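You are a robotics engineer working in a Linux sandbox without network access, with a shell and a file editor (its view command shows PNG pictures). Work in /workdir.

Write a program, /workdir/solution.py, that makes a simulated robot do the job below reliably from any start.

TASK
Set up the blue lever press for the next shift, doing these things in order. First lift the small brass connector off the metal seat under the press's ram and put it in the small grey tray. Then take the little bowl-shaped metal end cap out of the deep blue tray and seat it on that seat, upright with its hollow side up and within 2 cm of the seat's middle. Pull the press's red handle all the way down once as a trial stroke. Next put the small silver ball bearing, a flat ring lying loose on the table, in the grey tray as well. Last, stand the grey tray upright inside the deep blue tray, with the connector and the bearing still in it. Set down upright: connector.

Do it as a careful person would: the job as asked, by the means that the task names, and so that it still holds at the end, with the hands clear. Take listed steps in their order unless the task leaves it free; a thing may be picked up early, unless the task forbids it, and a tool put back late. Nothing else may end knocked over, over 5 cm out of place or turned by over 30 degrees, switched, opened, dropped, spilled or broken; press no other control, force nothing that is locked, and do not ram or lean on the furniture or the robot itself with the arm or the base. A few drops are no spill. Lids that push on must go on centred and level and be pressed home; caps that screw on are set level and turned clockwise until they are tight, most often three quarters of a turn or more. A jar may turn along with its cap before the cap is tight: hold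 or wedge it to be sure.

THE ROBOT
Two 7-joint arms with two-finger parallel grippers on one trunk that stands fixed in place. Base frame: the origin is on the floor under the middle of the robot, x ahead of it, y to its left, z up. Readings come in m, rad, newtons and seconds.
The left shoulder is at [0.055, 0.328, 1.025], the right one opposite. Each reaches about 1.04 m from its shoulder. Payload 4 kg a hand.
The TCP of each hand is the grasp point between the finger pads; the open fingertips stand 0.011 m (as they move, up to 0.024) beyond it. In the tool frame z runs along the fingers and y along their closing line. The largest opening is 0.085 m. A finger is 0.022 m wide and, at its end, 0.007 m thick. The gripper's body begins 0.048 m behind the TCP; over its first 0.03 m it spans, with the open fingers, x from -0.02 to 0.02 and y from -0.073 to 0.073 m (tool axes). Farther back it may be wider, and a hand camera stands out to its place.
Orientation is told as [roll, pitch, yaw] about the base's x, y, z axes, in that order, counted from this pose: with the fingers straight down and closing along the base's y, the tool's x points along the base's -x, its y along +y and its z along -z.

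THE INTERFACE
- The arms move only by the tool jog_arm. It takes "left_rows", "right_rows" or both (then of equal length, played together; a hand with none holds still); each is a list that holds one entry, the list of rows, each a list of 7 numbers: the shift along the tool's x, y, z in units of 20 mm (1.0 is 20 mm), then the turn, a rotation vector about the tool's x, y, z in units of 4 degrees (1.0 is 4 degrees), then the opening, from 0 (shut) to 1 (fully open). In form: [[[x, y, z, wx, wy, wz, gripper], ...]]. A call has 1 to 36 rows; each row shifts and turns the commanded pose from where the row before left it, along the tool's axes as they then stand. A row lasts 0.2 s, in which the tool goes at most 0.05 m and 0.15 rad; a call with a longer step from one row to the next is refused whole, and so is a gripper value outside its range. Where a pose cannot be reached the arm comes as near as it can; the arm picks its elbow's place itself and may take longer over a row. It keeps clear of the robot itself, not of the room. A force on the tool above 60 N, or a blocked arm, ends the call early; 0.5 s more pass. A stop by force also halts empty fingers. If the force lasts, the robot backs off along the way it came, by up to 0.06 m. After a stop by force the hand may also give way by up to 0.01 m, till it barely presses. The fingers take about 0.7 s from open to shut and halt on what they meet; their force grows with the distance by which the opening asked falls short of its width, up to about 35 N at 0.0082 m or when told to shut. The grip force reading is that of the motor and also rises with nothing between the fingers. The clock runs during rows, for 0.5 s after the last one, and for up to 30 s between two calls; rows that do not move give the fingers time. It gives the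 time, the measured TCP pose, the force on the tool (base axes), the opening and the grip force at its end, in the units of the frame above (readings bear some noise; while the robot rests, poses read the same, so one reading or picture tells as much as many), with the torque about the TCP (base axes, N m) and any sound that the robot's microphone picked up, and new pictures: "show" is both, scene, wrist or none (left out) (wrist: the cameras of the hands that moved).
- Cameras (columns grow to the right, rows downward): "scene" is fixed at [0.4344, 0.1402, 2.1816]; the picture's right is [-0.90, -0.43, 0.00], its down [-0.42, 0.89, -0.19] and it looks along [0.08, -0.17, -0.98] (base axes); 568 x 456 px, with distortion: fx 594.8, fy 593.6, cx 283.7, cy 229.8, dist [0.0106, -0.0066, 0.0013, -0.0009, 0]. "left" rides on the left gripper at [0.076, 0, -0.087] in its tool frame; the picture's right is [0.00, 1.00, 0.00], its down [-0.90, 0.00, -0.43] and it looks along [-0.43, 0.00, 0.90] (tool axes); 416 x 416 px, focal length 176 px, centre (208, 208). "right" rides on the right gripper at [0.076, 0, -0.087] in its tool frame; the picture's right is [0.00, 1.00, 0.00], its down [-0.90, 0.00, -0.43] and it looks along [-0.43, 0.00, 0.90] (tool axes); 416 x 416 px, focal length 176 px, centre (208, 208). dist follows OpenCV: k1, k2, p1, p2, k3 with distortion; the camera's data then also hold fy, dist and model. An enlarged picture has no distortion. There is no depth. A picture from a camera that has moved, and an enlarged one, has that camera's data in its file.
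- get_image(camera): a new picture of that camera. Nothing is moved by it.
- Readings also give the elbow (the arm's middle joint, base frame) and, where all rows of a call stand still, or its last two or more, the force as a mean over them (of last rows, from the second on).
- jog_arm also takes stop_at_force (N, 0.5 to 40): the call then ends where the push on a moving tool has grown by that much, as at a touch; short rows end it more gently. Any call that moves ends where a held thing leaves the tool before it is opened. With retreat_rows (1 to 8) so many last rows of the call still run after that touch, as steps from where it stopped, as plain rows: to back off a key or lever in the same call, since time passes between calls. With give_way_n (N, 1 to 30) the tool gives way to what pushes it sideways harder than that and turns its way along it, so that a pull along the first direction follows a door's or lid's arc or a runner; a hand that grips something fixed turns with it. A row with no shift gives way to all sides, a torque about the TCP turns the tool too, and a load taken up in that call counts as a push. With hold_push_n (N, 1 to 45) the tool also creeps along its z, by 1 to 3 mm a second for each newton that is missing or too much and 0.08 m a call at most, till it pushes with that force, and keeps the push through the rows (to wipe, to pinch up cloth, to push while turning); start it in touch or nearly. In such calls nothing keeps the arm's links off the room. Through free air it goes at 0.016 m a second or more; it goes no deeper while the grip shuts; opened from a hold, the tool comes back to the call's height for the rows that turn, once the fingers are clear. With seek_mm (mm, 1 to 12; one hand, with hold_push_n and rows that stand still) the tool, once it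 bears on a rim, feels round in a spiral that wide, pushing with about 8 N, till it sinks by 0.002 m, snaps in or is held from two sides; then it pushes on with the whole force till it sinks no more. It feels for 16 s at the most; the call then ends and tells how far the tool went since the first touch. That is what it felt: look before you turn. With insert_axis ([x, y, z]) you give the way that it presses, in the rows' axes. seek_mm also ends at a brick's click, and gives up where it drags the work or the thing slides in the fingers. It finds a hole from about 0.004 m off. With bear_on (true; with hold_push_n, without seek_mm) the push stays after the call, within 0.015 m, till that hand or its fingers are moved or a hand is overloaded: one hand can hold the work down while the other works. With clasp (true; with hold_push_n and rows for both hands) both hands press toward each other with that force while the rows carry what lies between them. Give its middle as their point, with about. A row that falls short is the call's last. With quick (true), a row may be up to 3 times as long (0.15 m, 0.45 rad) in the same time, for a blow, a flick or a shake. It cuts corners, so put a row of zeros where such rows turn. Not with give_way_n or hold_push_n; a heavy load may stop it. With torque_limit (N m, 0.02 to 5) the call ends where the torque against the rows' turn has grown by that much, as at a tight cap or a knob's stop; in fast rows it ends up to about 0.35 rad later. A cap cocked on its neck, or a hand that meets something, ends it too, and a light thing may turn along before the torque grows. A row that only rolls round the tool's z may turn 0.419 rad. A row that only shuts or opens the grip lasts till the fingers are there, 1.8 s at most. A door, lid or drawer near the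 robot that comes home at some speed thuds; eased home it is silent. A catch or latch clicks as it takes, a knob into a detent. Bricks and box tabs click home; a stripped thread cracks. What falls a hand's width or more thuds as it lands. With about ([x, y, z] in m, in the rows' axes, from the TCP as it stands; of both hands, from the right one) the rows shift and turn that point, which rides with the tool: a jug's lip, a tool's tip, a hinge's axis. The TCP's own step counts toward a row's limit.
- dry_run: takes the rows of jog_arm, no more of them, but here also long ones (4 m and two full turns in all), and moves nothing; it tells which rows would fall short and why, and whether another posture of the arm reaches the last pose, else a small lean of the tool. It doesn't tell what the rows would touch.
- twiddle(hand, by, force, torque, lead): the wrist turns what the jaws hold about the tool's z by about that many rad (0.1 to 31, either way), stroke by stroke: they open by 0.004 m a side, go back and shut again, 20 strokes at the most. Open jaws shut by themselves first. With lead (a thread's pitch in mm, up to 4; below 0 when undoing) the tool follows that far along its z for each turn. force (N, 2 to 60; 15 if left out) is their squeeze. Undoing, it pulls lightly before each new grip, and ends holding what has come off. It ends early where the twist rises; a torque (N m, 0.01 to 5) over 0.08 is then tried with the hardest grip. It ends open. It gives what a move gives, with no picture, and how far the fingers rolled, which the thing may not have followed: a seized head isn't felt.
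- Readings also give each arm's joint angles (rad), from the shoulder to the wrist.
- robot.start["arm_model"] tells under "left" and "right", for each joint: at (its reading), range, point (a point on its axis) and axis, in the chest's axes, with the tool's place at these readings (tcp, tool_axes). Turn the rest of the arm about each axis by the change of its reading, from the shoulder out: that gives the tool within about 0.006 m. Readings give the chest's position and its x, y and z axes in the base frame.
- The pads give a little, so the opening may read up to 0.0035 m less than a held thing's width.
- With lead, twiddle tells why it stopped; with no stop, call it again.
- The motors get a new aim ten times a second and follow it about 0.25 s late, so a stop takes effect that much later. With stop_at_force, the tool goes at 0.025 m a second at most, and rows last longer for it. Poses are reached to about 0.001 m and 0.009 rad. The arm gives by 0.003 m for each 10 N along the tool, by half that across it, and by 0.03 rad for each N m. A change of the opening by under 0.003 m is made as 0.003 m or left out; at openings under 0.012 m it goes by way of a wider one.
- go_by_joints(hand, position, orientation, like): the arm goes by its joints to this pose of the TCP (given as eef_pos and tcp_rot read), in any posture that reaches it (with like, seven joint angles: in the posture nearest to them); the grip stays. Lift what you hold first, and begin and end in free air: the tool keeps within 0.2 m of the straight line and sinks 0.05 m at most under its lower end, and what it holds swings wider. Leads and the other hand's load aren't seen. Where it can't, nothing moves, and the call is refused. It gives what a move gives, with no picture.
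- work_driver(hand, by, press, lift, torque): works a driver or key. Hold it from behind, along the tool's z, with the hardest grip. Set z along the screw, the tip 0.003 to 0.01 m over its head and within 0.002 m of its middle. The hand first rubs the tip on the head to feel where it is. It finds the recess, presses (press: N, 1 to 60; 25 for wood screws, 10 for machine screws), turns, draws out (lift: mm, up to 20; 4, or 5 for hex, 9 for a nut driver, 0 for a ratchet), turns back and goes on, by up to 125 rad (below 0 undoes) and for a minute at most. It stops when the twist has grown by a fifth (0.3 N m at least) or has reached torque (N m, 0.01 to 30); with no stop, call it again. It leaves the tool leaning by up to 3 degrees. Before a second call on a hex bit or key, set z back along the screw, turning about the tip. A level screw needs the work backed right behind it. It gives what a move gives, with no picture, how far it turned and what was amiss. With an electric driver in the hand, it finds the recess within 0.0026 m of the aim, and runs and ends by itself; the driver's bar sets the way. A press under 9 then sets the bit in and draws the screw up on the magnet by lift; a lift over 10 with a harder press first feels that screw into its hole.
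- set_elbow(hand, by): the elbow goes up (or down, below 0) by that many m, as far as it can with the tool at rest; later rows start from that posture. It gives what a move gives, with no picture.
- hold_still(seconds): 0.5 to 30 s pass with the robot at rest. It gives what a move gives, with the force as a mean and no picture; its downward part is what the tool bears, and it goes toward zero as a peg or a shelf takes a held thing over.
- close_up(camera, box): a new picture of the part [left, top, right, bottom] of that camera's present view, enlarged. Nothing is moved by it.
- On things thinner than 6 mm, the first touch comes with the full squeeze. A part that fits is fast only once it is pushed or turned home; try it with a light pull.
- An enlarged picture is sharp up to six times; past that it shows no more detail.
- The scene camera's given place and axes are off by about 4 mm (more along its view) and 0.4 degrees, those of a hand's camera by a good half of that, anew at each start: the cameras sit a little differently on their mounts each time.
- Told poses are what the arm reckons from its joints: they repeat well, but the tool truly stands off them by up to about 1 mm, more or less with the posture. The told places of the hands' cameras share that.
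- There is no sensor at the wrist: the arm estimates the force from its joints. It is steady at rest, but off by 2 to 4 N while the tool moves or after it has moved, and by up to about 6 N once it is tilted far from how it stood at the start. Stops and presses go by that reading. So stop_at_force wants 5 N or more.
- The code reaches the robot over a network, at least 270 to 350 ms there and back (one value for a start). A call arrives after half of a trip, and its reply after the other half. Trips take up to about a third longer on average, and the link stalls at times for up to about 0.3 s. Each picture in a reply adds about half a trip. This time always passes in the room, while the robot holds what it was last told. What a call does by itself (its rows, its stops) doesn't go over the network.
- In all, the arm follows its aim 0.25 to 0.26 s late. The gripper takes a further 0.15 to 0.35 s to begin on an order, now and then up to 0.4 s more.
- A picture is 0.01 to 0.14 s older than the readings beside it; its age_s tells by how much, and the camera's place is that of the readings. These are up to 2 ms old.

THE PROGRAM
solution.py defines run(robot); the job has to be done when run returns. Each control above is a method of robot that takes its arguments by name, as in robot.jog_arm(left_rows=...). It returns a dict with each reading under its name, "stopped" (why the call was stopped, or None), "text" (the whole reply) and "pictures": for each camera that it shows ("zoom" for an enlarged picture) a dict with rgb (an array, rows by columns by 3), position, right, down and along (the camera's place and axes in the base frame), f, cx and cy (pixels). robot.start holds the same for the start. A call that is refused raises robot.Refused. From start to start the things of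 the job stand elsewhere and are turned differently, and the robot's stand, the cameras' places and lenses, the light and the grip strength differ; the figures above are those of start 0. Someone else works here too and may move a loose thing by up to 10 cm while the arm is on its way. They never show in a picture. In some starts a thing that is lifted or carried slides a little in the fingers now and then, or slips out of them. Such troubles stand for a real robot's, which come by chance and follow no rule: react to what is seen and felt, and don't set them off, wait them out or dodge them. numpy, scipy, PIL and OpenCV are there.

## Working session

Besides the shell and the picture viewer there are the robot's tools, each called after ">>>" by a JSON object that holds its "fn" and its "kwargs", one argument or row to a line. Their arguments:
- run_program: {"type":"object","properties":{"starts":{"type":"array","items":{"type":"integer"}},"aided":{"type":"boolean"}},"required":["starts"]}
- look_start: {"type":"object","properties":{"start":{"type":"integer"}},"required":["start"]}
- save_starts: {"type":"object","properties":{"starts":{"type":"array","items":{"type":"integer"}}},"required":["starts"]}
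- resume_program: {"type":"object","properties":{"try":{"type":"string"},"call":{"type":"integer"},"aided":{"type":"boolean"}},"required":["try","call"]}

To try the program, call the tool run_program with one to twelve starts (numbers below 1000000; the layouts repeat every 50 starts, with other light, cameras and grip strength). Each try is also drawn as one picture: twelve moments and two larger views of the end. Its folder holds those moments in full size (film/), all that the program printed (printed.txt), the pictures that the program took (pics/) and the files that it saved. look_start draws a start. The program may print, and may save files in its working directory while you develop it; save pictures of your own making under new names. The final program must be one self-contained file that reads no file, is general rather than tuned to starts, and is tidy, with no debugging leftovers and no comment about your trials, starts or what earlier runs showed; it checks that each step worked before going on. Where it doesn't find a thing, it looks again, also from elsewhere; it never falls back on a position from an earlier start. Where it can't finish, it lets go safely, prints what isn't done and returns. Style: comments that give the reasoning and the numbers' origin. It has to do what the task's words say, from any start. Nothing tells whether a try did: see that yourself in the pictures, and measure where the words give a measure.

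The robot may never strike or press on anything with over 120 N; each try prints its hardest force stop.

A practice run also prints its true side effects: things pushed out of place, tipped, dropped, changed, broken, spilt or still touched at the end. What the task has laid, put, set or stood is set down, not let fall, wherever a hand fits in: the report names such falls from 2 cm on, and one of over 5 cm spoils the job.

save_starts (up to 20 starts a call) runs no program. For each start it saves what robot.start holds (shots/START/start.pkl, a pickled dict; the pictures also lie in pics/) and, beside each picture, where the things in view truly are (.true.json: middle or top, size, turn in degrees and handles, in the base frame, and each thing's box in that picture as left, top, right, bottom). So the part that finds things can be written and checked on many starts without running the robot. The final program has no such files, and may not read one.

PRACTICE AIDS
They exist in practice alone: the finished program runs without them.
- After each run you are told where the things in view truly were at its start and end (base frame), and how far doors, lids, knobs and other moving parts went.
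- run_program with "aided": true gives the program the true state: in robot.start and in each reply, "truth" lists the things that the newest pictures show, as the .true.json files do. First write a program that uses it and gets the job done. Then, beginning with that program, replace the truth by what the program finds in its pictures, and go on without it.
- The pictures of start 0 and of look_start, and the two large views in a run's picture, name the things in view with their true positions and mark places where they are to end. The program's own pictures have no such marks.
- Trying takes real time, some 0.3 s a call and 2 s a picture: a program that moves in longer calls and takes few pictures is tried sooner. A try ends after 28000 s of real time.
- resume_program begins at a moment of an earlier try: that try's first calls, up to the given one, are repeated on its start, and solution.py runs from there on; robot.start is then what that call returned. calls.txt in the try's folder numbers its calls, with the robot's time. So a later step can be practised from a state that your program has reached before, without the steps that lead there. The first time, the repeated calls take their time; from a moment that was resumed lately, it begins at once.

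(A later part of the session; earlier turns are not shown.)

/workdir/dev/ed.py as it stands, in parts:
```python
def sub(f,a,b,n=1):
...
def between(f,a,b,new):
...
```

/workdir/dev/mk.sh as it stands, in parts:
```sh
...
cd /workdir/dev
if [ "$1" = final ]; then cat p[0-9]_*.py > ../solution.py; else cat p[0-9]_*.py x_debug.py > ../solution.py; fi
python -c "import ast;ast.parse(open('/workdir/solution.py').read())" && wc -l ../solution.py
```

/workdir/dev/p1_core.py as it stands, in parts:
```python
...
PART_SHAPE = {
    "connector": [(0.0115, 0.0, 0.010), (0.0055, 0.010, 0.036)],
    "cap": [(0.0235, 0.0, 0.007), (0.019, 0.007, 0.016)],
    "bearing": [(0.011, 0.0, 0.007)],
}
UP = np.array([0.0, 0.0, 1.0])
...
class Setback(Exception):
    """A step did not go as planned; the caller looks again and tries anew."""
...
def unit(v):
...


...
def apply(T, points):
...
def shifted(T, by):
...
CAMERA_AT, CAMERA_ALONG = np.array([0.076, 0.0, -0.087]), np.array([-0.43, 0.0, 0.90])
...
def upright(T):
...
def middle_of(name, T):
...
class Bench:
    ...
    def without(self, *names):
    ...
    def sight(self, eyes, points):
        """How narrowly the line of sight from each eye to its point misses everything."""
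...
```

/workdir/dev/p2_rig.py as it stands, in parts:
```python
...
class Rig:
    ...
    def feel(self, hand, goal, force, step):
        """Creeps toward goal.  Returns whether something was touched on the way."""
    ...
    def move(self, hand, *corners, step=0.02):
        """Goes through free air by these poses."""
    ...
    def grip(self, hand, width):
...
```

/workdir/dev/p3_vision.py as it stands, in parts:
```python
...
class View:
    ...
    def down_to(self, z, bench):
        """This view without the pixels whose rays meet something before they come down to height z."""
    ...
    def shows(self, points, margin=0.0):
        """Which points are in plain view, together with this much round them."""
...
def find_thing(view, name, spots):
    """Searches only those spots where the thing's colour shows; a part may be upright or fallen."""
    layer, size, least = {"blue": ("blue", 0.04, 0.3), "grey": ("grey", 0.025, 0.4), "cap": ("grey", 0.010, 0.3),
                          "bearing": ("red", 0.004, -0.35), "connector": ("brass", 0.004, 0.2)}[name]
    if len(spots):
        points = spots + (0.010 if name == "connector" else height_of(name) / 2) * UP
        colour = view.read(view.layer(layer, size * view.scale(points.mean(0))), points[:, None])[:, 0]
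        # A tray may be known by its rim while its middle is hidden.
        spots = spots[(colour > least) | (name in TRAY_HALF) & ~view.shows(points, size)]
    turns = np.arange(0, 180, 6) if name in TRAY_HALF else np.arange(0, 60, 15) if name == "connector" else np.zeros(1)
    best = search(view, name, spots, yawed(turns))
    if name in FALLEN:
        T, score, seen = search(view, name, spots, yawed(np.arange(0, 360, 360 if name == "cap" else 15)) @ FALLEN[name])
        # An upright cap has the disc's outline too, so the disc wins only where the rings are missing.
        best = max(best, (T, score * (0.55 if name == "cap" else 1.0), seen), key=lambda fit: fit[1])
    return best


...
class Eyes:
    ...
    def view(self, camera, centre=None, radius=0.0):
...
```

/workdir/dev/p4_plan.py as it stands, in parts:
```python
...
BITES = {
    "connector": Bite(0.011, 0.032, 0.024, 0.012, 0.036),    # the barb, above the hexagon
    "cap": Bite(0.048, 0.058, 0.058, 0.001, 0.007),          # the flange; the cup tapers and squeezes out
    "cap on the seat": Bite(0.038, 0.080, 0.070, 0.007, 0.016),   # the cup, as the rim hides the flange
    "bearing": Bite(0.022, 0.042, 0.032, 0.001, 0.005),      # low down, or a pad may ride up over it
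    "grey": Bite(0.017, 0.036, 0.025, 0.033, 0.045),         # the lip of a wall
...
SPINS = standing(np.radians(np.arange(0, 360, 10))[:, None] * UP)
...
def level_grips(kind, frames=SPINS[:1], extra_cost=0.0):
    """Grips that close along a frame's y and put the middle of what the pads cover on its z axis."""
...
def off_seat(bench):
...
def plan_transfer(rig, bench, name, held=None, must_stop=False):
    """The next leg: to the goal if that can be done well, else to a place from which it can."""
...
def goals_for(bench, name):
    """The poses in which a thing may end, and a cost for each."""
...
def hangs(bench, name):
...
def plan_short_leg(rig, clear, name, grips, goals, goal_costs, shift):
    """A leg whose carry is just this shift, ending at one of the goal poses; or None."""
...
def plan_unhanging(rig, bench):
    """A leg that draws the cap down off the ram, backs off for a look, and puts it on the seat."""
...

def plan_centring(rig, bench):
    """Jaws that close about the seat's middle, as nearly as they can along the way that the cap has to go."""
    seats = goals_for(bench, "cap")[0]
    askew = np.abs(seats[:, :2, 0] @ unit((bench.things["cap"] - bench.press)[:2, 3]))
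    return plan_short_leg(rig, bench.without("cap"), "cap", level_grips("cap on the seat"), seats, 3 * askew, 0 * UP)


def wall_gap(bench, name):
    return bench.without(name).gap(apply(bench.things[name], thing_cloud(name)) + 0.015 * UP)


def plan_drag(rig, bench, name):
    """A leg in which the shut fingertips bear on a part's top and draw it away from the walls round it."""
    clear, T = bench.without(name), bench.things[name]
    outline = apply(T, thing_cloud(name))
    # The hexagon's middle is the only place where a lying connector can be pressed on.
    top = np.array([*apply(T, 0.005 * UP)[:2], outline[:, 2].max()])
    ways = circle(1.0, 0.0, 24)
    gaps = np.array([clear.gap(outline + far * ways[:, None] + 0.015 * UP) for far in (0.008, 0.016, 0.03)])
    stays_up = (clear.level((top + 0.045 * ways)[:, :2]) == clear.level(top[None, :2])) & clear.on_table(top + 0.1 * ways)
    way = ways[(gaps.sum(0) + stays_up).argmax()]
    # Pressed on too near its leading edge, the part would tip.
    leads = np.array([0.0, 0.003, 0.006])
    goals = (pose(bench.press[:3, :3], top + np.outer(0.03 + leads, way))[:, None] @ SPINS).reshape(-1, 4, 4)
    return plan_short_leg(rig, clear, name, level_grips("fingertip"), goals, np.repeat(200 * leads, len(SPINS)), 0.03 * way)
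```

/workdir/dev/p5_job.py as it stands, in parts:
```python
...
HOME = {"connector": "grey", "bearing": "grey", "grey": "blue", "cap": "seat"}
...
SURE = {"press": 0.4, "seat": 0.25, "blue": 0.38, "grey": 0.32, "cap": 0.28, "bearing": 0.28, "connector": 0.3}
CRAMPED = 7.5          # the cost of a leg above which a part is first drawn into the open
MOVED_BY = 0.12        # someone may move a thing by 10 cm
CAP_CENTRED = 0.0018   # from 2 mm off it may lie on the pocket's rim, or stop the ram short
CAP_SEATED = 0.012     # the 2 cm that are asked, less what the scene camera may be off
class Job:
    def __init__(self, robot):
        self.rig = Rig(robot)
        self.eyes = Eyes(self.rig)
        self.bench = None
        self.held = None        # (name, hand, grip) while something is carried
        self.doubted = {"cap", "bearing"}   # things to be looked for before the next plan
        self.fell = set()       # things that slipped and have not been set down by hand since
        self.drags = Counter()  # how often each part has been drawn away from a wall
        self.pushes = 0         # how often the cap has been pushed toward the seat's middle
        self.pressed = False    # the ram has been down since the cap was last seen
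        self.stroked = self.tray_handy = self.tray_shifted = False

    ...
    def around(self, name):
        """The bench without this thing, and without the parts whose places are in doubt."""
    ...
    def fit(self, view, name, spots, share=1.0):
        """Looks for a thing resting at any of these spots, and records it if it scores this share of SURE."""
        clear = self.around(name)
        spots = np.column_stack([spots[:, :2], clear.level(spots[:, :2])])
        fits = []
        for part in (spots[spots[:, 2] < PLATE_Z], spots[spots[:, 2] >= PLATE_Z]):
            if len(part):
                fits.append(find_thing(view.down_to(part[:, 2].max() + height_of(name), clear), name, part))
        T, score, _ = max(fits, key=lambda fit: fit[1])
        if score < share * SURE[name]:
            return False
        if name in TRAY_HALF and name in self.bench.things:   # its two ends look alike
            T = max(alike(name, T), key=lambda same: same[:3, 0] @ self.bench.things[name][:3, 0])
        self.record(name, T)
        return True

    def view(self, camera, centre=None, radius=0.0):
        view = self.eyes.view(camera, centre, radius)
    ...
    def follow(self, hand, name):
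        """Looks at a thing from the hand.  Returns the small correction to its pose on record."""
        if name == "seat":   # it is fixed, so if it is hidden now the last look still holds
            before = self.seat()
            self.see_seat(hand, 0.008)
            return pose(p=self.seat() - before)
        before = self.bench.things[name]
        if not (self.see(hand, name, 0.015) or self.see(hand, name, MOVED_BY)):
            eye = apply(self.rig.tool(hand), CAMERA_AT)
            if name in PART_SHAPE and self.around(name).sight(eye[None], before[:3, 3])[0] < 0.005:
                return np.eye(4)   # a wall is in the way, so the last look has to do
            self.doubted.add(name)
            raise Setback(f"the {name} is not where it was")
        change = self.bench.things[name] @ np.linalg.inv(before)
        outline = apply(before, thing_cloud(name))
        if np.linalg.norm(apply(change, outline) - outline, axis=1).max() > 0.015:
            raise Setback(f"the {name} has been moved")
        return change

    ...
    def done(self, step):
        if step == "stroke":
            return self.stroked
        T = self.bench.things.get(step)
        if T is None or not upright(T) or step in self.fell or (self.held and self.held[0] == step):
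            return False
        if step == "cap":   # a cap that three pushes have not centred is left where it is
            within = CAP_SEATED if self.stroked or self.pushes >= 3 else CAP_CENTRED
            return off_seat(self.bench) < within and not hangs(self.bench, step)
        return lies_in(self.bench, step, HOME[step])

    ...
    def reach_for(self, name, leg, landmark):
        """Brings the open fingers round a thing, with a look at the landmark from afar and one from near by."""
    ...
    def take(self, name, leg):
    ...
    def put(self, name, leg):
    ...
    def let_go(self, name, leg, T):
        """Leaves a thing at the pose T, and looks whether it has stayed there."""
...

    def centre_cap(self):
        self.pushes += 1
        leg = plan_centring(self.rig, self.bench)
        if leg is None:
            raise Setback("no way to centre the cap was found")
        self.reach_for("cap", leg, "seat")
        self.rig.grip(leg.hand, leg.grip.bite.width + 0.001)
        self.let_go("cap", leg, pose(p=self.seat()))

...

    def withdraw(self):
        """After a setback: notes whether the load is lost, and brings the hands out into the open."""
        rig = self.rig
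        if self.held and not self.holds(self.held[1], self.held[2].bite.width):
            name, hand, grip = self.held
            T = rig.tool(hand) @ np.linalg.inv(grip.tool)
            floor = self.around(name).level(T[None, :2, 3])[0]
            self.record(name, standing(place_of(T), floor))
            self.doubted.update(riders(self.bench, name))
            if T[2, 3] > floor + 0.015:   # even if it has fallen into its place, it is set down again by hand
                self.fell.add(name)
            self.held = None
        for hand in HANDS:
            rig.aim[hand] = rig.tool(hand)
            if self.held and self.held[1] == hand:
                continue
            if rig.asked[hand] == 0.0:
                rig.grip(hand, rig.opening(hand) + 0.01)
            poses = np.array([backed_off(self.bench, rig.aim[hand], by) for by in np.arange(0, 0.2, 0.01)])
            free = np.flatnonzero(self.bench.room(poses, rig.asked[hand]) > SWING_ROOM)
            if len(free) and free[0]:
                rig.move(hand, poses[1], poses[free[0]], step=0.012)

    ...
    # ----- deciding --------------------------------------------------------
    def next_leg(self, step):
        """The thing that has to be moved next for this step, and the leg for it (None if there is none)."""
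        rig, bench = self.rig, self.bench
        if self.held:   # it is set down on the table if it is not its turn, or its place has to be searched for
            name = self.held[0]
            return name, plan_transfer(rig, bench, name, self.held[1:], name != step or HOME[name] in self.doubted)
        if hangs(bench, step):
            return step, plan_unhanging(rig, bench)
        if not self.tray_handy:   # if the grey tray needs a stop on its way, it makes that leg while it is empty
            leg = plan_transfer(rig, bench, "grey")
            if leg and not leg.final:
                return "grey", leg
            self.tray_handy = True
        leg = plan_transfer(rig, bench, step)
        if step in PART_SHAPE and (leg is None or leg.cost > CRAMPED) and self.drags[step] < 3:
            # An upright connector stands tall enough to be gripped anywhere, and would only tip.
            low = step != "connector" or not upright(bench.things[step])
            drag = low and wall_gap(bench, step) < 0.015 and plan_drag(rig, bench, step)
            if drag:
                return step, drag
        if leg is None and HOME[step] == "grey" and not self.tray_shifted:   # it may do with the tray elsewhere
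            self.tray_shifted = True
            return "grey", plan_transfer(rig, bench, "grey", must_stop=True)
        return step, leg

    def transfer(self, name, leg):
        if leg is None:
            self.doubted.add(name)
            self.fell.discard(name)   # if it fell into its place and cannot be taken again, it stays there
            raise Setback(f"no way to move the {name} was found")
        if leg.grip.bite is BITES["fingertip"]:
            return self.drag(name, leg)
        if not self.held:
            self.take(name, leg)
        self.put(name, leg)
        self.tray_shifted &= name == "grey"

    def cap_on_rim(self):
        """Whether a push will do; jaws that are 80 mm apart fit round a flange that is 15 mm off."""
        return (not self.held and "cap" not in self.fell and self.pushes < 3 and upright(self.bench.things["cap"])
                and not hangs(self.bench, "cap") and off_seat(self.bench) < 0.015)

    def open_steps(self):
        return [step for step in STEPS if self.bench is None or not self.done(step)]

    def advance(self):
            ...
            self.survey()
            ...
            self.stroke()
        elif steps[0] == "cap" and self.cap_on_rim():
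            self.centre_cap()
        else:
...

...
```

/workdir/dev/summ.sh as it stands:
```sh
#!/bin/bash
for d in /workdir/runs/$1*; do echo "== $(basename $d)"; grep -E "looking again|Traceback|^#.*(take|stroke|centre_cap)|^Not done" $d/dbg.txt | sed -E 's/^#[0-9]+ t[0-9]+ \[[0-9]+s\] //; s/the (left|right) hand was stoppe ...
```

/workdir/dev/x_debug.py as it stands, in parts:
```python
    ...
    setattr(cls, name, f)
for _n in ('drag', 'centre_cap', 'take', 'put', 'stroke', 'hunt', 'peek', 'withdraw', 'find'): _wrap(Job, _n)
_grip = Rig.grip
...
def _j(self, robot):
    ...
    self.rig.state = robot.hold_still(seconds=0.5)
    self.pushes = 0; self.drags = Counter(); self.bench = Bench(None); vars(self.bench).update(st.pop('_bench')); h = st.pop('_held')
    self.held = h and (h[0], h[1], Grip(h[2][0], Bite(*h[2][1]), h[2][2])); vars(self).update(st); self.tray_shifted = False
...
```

```bash
cd /workdir/dev && cat > /tmp/e3.py <<'EOF'
from ed import *
between('p4_plan.py','def plan_centring','def wall_gap','''def plan_centring(rig, bench):
    """A leg that slides the cap to the seat's middle: sideways as the jaws shut, and then along them."""
    grips = level_grips("cap on the seat")
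    leg = plan_short_leg(rig, bench.without("cap"), "cap", grips, *goals_for(bench, "cap"), 0 * UP)
    if leg is None:
        return None
    ahead = unit(np.cross(leg.carry[-1][:3, 1], UP))
    off = ahead * (ahead @ (bench.things["cap"] - bench.press)[:3, 3])
    return leg._replace(approach=[shifted(T, off) for T in leg.approach])


''')
sub('p4_plan.py','''    leads = np.array([0.0, 0.003, 0.006])''','''    leads = np.array([0.0, 0.003, 0.006])''')
sub('p4_plan.py','np.repeat(200 * leads, len(SPINS))','np.repeat(100 * leads, len(SPINS))')
between('p5_job.py','    def centre_cap(self):','    def withdraw(self):','''    def slide(self, name, leg):
        """Moves a part a short way without lifting it, between the jaws or under their shut tips."""
        rig, hand, shift = self.rig, leg.hand, (leg.carry[-1] - leg.approach[-1])[:3, 3]
        by_tips = leg.grip.bite is BITES["fingertip"]
        tool = self.reach_for(name, leg, name if by_tips else "seat")
        self.doubted.add(name)
        if by_tips:   # the arm gives by 0.3 mm a newton, so 1.5 mm past the touch keeps up a push of 5 N
            rig.feel(hand, shifted(tool, -0.012 * UP), 6, 0.001)
            rig.move(hand, shifted(rig.aim[hand], -0.0015 * UP))
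        else:
            rig.grip(hand, leg.grip.bite.width - 0.002)
        rig.feel(hand, shifted(rig.aim[hand], shift), 20, 0.002)
        self.let_go(name, leg, shifted(self.bench.things[name], shift))

''')
sub('p5_job.py','''            eye = apply(self.rig.tool(hand), CAMERA_AT)
            if name in PART_SHAPE and self.around(name).sight(eye[None], before[:3, 3])[0] < 0.005:
                return np.eye(4)   # a wall is in the way, so the last look has to do
''','''            middle = middle_of(name, before)
            if name in PART_SHAPE and not self.view(hand).down_to(middle[2], self.around(name)).shows(middle[None], 0.005):
                return np.eye(4)   # a wall or a finger is in the way, so the last look has to do
''')
between('p5_job.py','    def next_leg(self, step):','    def open_steps(self):','''    def next_leg(self, step):
        """The thing that has to be moved next for this step, and the leg for it (None if there is none)."""
        rig, bench = self.rig, self.bench
        if self.held:   # it is set down on the table if it is not its turn, or its place has to be searched for
            name = self.held[0]
            return name, plan_transfer(rig, bench, name, self.held[1:], name != step or HOME[name] in self.doubted)
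        if hangs(bench, step):
            return step, plan_unhanging(rig, bench)
        if not self.tray_handy:   # if the grey tray needs a stop on its way, it makes that leg while it is empty
            leg = plan_transfer(rig, bench, "grey")
            if leg and not leg.final:
                return "grey", leg
            self.tray_handy = True
        return step, plan_transfer(rig, bench, step)

    def sliding_leg(self, name, leg):
        """A leg that slides a part, where that is called for instead of the lifting leg; else None."""
        bench, T = self.bench, self.bench.things[name]
        if self.held or name not in PART_SHAPE or hangs(bench, name) or self.slides[name] >= MOST_SLIDES:
            return None
        if name == "cap" and upright(T) and off_seat(bench) < 0.015 and name not in self.fell:
            return plan_centring(self.rig, bench)
        # An upright connector is tall enough to be gripped anywhere, and would only tip.
        low = name != "connector" or not upright(T)
        if low and (leg is None or leg.cost > CRAMPED) and wall_gap(bench, name) < 0.015:
            return plan_drag(self.rig, bench, name)
        return None

    def move_for(self, step):
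        name, leg = self.next_leg(step)
        sliding = self.sliding_leg(name, leg)
        if sliding:
            self.slides[name] += 1
            return self.slide(name, sliding)
        if leg is None and HOME[name] == "grey" and not (self.held or self.tray_shifted):
            self.tray_shifted = True   # it may do with the tray elsewhere
            name, leg = "grey", plan_transfer(self.rig, self.bench, "grey", must_stop=True)
        if leg is None:
            self.doubted.add(name)
            self.fell.discard(name)   # if it fell into its place and cannot be taken again, it stays there
            raise Setback(f"no way to move the {name} was found")
        if not self.held:
            self.take(name, leg)
        self.slides[name] = 0
        self.put(name, leg)
        self.tray_shifted &= name == "grey"

''')
between('p5_job.py','''        elif steps[0] == "cap" and self.cap_on_rim():''','''        return True

    def work''','''        else:
            self.move_for(steps[0])
''')
between('p5_job.py','        self.drags = Counter()','        self.pressed = False','''        self.slides = Counter()   # how often each part has been slid since it was last lifted
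''')
sub('p5_job.py','''a cap that three pushes have not centred is left where it is
            within = CAP_SEATED if self.stroked or self.pushes >= 3 else CAP_CENTRED''','''if sliding has not centred it, it is left where it is
            within = CAP_SEATED if self.stroked or self.slides[step] >= MOST_SLIDES else CAP_CENTRED''')
sub('p5_job.py','CRAMPED = 7.5 ','MOST_SLIDES = 3\nCRAMPED = 7.5 ')
sub('p3_vision.py','''        # An upright cap has the disc's outline too, so the disc wins only where the rings are missing.
        best = max(best, (T, score * (0.55 if name == "cap" else 1.0), seen), key=lambda fit: fit[1])''','''        # A fallen part is known by its outline alone, which an upright one may share: it has to fit much better.
        best = max(best, (T, score * (0.55 if name == "cap" else 0.8), seen), key=lambda fit: fit[1])''')
sub('x_debug.py',"for _n in ('drag', 'centre_cap',","for _n in ('slide',")
sub('x_debug.py',"self.pushes = 0; self.drags = Counter();","self.slides = Counter();")
sub('summ.sh','centre_cap','slide')
EOF
PYTHONPATH=. python /tmp/e3.py && ./mk.sh && python t_drag.py && grep -n "pushes\|drags" p*.py
```

```text
2087 ../solution.py
022_start17 187 gap 0.0066 bear* w22 l55u c9.8 3s | drag bear* w0 l55u c1.7 (array([-0.024,  0.018,  0.   ]), array([0.01])) 0s
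022_start17 240 gap 0.0017 bearing NONE 2s | drag bear* w0 l60u c2.4 (array([-0.024,  0.018,  0.   ]), array([0.006])) 0s
022_start29 82 gap 0.0365 conn w11 l10u c0.3 1s | drag conn* w0 l10u c0.1 (array([-0.018, -0.024,  0.   ]), array([0.028])) 1s
022_start29 118 gap -0.0156 connector NONE 3s | drag conn* w0 l10u c1.0 (array([ 0.004, -0.03 ,  0.   ]), array([0.012])) 1s
022_start13 147 gap 0.0911 conn w11 l10u c0.4 2s | drag conn* w0 l10u c0.1 (array([0.018, 0.024, 0.   ]), array([0.07])) 1s
```

>>> {"fn": "resume_program", "kwargs": {
  "try": "022_start17",
  "call": 240,
  "aided": true
}}

```text
start 17: the program ran to its end; ended at 755 s after 95 calls; force stops 0; side effects: none; picture: runs/026_start17/film.png
truly, at the start (base frame, m): hose connector middle [0.82, -0.212, 0.828], turned -45.0 degrees; ball bearing tray inside top [0.839, 0.264, 0.757], turned -36.0 degrees; end cap middle [0.417, -0.006, 0.765], turned -109.0 degrees; lever press nest top [0.82, -0.212, 0.81], turned -135.0 degrees; lever press handle middle [0.776, -0.224, 1.313], turned to -0.0 degrees (shut 0.0, open 80.0); ball bearing middle [0.762, -0.122, 0.753], turned 44.0 degrees; ball bearing tray middle [0.839, 0.264, 0.772], turned -36.0 degrees; end cap tray inside top [0.444, -0.016, 0.757], turned -107.0 degrees
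truly, at the end (base frame, m): hose connector middle [0.691, 0.213, 0.775], turned -46.0 degrees; ball bearing tray inside top [0.691, 0.212, 0.757], turned -45.0 degrees; end cap middle [0.82, -0.212, 0.818], turned 142.0 degrees; lever press nest top [0.82, -0.212, 0.81], turned -135.0 degrees; lever press handle middle [0.776, -0.224, 1.313], turned to -0.0 degrees (shut 0.0, open 80.0); ball bearing middle [0.765, -0.123, 0.753], turned 45.0 degrees; ball bearing tray middle [0.691, 0.212, 0.772], turned -45.0 degrees; end cap tray inside top [0.444, -0.016, 0.757], turned -107.0 degrees
truly, parts that move: lever press handle turns from 0 (shut) to 80 (open) degrees: -0 at the start, -0 to -0 on the way, -0 at the end; lever press ram slides from 0 (shut) to 80 (open) mm: 0 at the start, 0 to 0 on the way, 0 at the end
no way to move the bearing was found; looking again
no way to move the bearing was found; looking again
no way to move the bearing was found; looking again
no way to move the bearing was found; looking again
no way to move the bearing was found; looking again
no way to move the bearing was found; looking again
Not done, or not confirmed: the bearing is in the grey tray; the grey tray stands in the blue one
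END #335 t755 [403s]
```

>>> {"fn": "resume_program", "kwargs": {
  "try": "022_start16",
  "call": 125,
  "aided": true
}}

```text
start 16: the program ran to its end; ended at 527 s after 122 calls; force stops 0; side effects: none; picture: runs/027_start16/film.png
truly, at the start (base frame, m): hose connector middle [0.82, -0.212, 0.828], turned -45.0 degrees; ball bearing tray inside top [0.724, 0.091, 0.757], turned 100.0 degrees; end cap middle [0.312, -0.08, 0.765], turned -80.0 degrees; lever press nest top [0.82, -0.212, 0.81], turned -135.0 degrees; lever press handle middle [0.776, -0.224, 1.313], turned to -0.0 degrees (shut 0.0, open 80.0); ball bearing middle [0.62, -0.132, 0.753], turned -24.0 degrees; ball bearing tray middle [0.724, 0.091, 0.772], turned 100.0 degrees; end cap tray inside top [0.34, -0.076, 0.757], turned -78.0 degrees; end cap tray middle [0.34, -0.076, 0.805], turned -78.0 degrees
truly, at the end (base frame, m): hose connector middle [0.365, -0.096, 0.782], turned -16.0 degrees; ball bearing tray inside top [0.344, -0.099, 0.764], turned 103.0 degrees; end cap middle [0.821, -0.213, 0.818], turned -125.0 degrees; lever press nest top [0.82, -0.212, 0.81], turned -135.0 degrees; lever press handle middle [0.776, -0.224, 1.313], turned to -0.0 degrees (shut 0.0, open 80.0); ball bearing middle [0.317, -0.081, 0.767], turned 13.0 degrees; ball bearing tray middle [0.344, -0.099, 0.779], turned 103.0 degrees; end cap tray inside top [0.34, -0.076, 0.757], turned -78.0 degrees
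truly, parts that move: lever press handle turns from 0 (shut) to 80 (open) degrees: -0 at the start, -0 to 76.4 on the way, -0 at the end; lever press ram slides from 0 (shut) to 80 (open) mm: -0 at the start, -0 to 76.4 on the way, 0 at the end
The press is set up.
END #247 t523 [486s]
```

```bash
cd /workdir; cut -c1-200 runs/026_start17/dbg.txt | head -48; echo ====; sed -n '1,/stroke/p' runs/027_start16/dbg.txt | cut -c1-165; ls runs/026_start17/film
```

```text
resumed 022_start17 240
#241 t568 [4s] find bearing
   #242 t568 see bearing   scenez s0.73 v1.00 [ 0.7645 -0.1218  0.75  ] err  -1.5   2.2 dz 0
#242 t568 [8s] slide bearing w0 left lean 60u cost 2.4 final False
   #250 t590 see bearing   leftz  s0.74 v0.96 [ 0.7658 -0.1227  0.75  ] err  -0.2   1.3 dz 0
   #251 shut: 0.0000 [-0.7 -0.3  1. ]
   #253 t595 see bearing   leftz  s0.05 v0.12 [ 0.7434 -0.139   0.75  ] err -22.6 -15.0 dz 0
   #253 t595 see bearing   leftz  s0.09 v0.33 [ 0.7519 -0.1407  0.79  ] err -14.1 -16.7 dz 40
   #254 t595 see bearing   leftz  s0.05 v0.04 [ 0.8012 -0.0811  0.75  ] err  35.2  42.9 dz 0
   #254 t595 see bearing   leftz  s0.20 v0.48 [ 0.8446 -0.2028  0.81  ] err  78.6 -78.8 dz 60
   #256 t600 jog_arm left [0.752, -0.1068, 0.7916] F [-1.1, 0.4, 1.9] op 0.0 
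   #257 t602 jog_arm left [0.7522, -0.1069, 0.781] F [-2.0, 1.3, 1.5] op 0.0 
   #258 t604 jog_arm left [0.7521, -0.1067, 0.7786] F [-2.7, 1.8, 2.1] op 0.0 stopped in row 9 (left hand): the force on the tool changed by as much as was asked; the commanded pose now lies on the ro
   #260 t610 jog_arm left [0.7285, -0.0882, 0.7772] F [1.1, 1.6, 1.7] op 0.0 
   #261 shut: 0.0000 [1.1 1.5 1.6]
   #264 t615 see bearing   leftz  s0.78 v1.00 [ 0.7651 -0.1226  0.75  ] err  -0.9   1.4 dz 0
#264 t615 [106s] slide bearing w0 left lean 60u cost 2.5 final False
   #268 t622 see bearing   leftz  s0.77 v0.98 [ 0.7652 -0.1226  0.75  ] err  -0.8   1.4 dz 0
   #269 shut: 0.0000 [-0.5  2.2  2.3]
   #271 t627 see bearing   leftz  s0.05 v0.15 [ 0.7431 -0.1395  0.75  ] 
   #271 t627 see bearing   leftz  s0.06 v0.31 [ 0.7592 -0.1407  0.79  ] 
   #272 t627 see bearing   leftz  s0.05 v0.06 [ 0.7933 -0.0894  0.75  ] 
   #272 t627 see bearing   leftz  s0.19 v0.50 [ 0.8519 -0.2097  0.81  ] 
   #274 t632 jog_arm left [0.7515, -0.1065, 0.7911] F [-2.2, 1.0, 1.9] op 0.0 
   #275 t634 jog_arm left [0.7514, -0.1066, 0.7806] F [-0.5, 1.6, 2.7] op 0.0 
   #276 t637 jog_arm left [0.7513, -0.1068, 0.7785] F [-1.5, 1.8, 1.5] op 0.0 stopped in row 11 (left hand): the force on the tool changed by as much as was asked; the commanded pose now lies on the r
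   #278 t642 jog_arm left [0.7262, -0.0878, 0.7774] F [-1.5, -0.3, 2.3] op 0.0 
   #279 shut: 0.0000 [-1.6 -0.3  2.4]
   #282 t648 see bearing   leftz  s0.78 v1.00 [ 0.7647 -0.1223  0.75  ] err  -0.3   0.7 dz 0
#282 t648 [176s] slide bearing w0 left lean 60u cost 2.4 final False
   #286 t654 see bearing   leftz  s0.77 v1.00 [ 0.7649 -0.1221  0.75  ] err  -0.1   0.9 dz 0
   #287 shut: 0.0000 [0.6 1.2 3.5]
   #289 t659 see bearing   leftz  s0.05 v0.08 [ 0.7417 -0.1413  0.75  ] err -23.3 -18.3 dz 0
   #289 t659 see bearing   leftz  s0.08 v0.31 [ 0.756  -0.1363  0.79  ] err  -9.0 -13.3 dz 40
   #290 t659 see bearing   leftz  s0.04 v0.06 [ 0.7946 -0.0879  0.75  ] err  29.6  35.1 dz 0
   #290 t659 see bearing   leftz  s0.11 v0.83 [ 0.8132 -0.1848  0.81  ] err  48.2 -61.8 dz 60
   #292 t664 jog_arm left [0.751, -0.106, 0.7909] F [-0.5, 0.7, 2.6] op 0.0 
   #293 t666 jog_arm left [0.7508, -0.1063, 0.7809] F [0.1, 0.8, 2.3] op 0.0 
   #294 t668 jog_arm left [0.751, -0.1063, 0.7787] F [0.2, 0.5, 2.2] op 0.0 stopped in row 9 (left hand): the force on the tool changed by as much as was asked; the commanded pose now lies on the row'
   #296 t674 jog_arm left [0.726, -0.0882, 0.7772] F [-0.4, 0.4, 2.4] op 0.0 
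   #297 shut: 0.0000 [-0.5  0.4  2.3]
   #300 t679 see bearing   leftz  s0.78 v1.00 [ 0.7651 -0.1224  0.75  ] err   0.1   0.6 dz 0
#300 t679 [246s] take grey w17 left lean 20d cost 5.3 final False
   #306 t694 see grey      leftz  s0.56 v0.94 [0.7192 0.1576 0.75  ] err  -1.8   0.6 yaw -0.2 dz 0
   #309 t699 see grey      leftz  s0.52 v0.80 [0.7195 0.1576 0.75  ] err  -1.5   0.6 yaw -0.3 dz 0
   #310 t702 jog_arm left [0.6615, 0.2076, 0.8185] F [1.4, -0.8, -1.5] op 0.0361 
   #311 t704 jog_arm left [0.661, 0.2078, 0.8081] F [-1.0, -1.0, -0.8] op 0.0361 
   #312 shut: 0.0168 [-0.8 -1.  -1.3]
====
resumed 022_start16 125
#126 t275 [6s] slide cap w38 right lean 55u cost 0.6 final False
   #133 t283 see seat      rightz s0.60 v0.73 [ 0.8199 -0.2148  0.    ] err  -0.1  -2.8
   #136 t288 see seat      rightz s0.61 v0.82 [ 0.8197 -0.2143  0.    ] err  -0.3  -2.3
   #137 t291 jog_arm right [0.8134, -0.2109, 0.8494] F [1.0, -0.4, 0.8] op 0.08 
   #138 t293 jog_arm right [0.8139, -0.2107, 0.8389] F [0.2, -0.4, 1.1] op 0.08 
   #140 t296 jog_arm right [0.8108, -0.2093, 0.8404] F [1.7, -0.4, 3.4] op 0.0425 
   #144 t301 see seat      rightz s0.62 v0.85 [ 0.82   -0.2151  0.    ] err  -0.0  -3.1
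   #145 t301 see cap       rightz s0.47 v1.00 [ 0.8201 -0.2148  0.81  ] err   0.1  -2.8 dz 0
#145 t301 [68s] stroke 
00_565s.png
01_590s.png
02_621s.png
03_621s.png
04_622s.png
05_654s.png
06_689s.png
07_694s.png
08_710s.png
09_710s.png
10_749s.png
11_755s.png
```

```bash
cd /workdir/dev; ls; wc -l p*.py; cat mk.sh; cat summ.sh
```

```text
bak1
bak2
bak3
base0.py
ed.py
fitprof.py
grid.py
k1.txt
k2.txt
kin0.py
load.py
logs.py
mk.sh
mont.py
p1_core.py
p2_rig.py
p3_vision.py
p4_plan.py
p5_job.py
refit.py
resume.txt
summ.sh
t_brass.py
t_cal.py
t_col.py
t_drag.py
t_f3.py
t_f4.py
t_fall.py
t_fall2.py
t_k15.py
t_keep.py
t_kin.py
t_map.py
t_plan.py
t_prof.py
t_scene.py
t_seat.py
t_state.py
t_strip.py
t_strip2.py
t_v.py
truth.py
x1.py
x2.py
x3.py
x4.py
x5.py
x5.txt
x6.py
x_debug.py
x_util.py
   438 p1_core.py
   185 p2_rig.py
   375 p3_vision.py
   469 p4_plan.py
   501 p5_job.py
  1968 total
#!/bin/bash
cd /workdir/dev
if [ "$1" = final ]; then cat p[0-9]_*.py > ../solution.py; else cat p[0-9]_*.py x_debug.py > ../solution.py; fi
python -c "import ast;ast.parse(open('/workdir/solution.py').read())" && wc -l ../solution.py
#!/bin/bash
for d in /workdir/runs/$1*; do echo "== $(basename $d)"; grep -E "looking again|Traceback|^#.*(take|stroke|slide)|^Not done" $d/dbg.txt | sed -E 's/^#[0-9]+ t[0-9]+ \[[0-9]+s\] //; s/the (left|right) hand was stopped.*left the tool.*/SLIP/; s/; looking again//; s/take //; s/lean //; s/ cost [0-9.]+//; s/ final True//; s/ final False/*/; s/left/L/; s/right/R/' | tr '\n' ';' | cut -c1-${2:-600}; echo; done
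```

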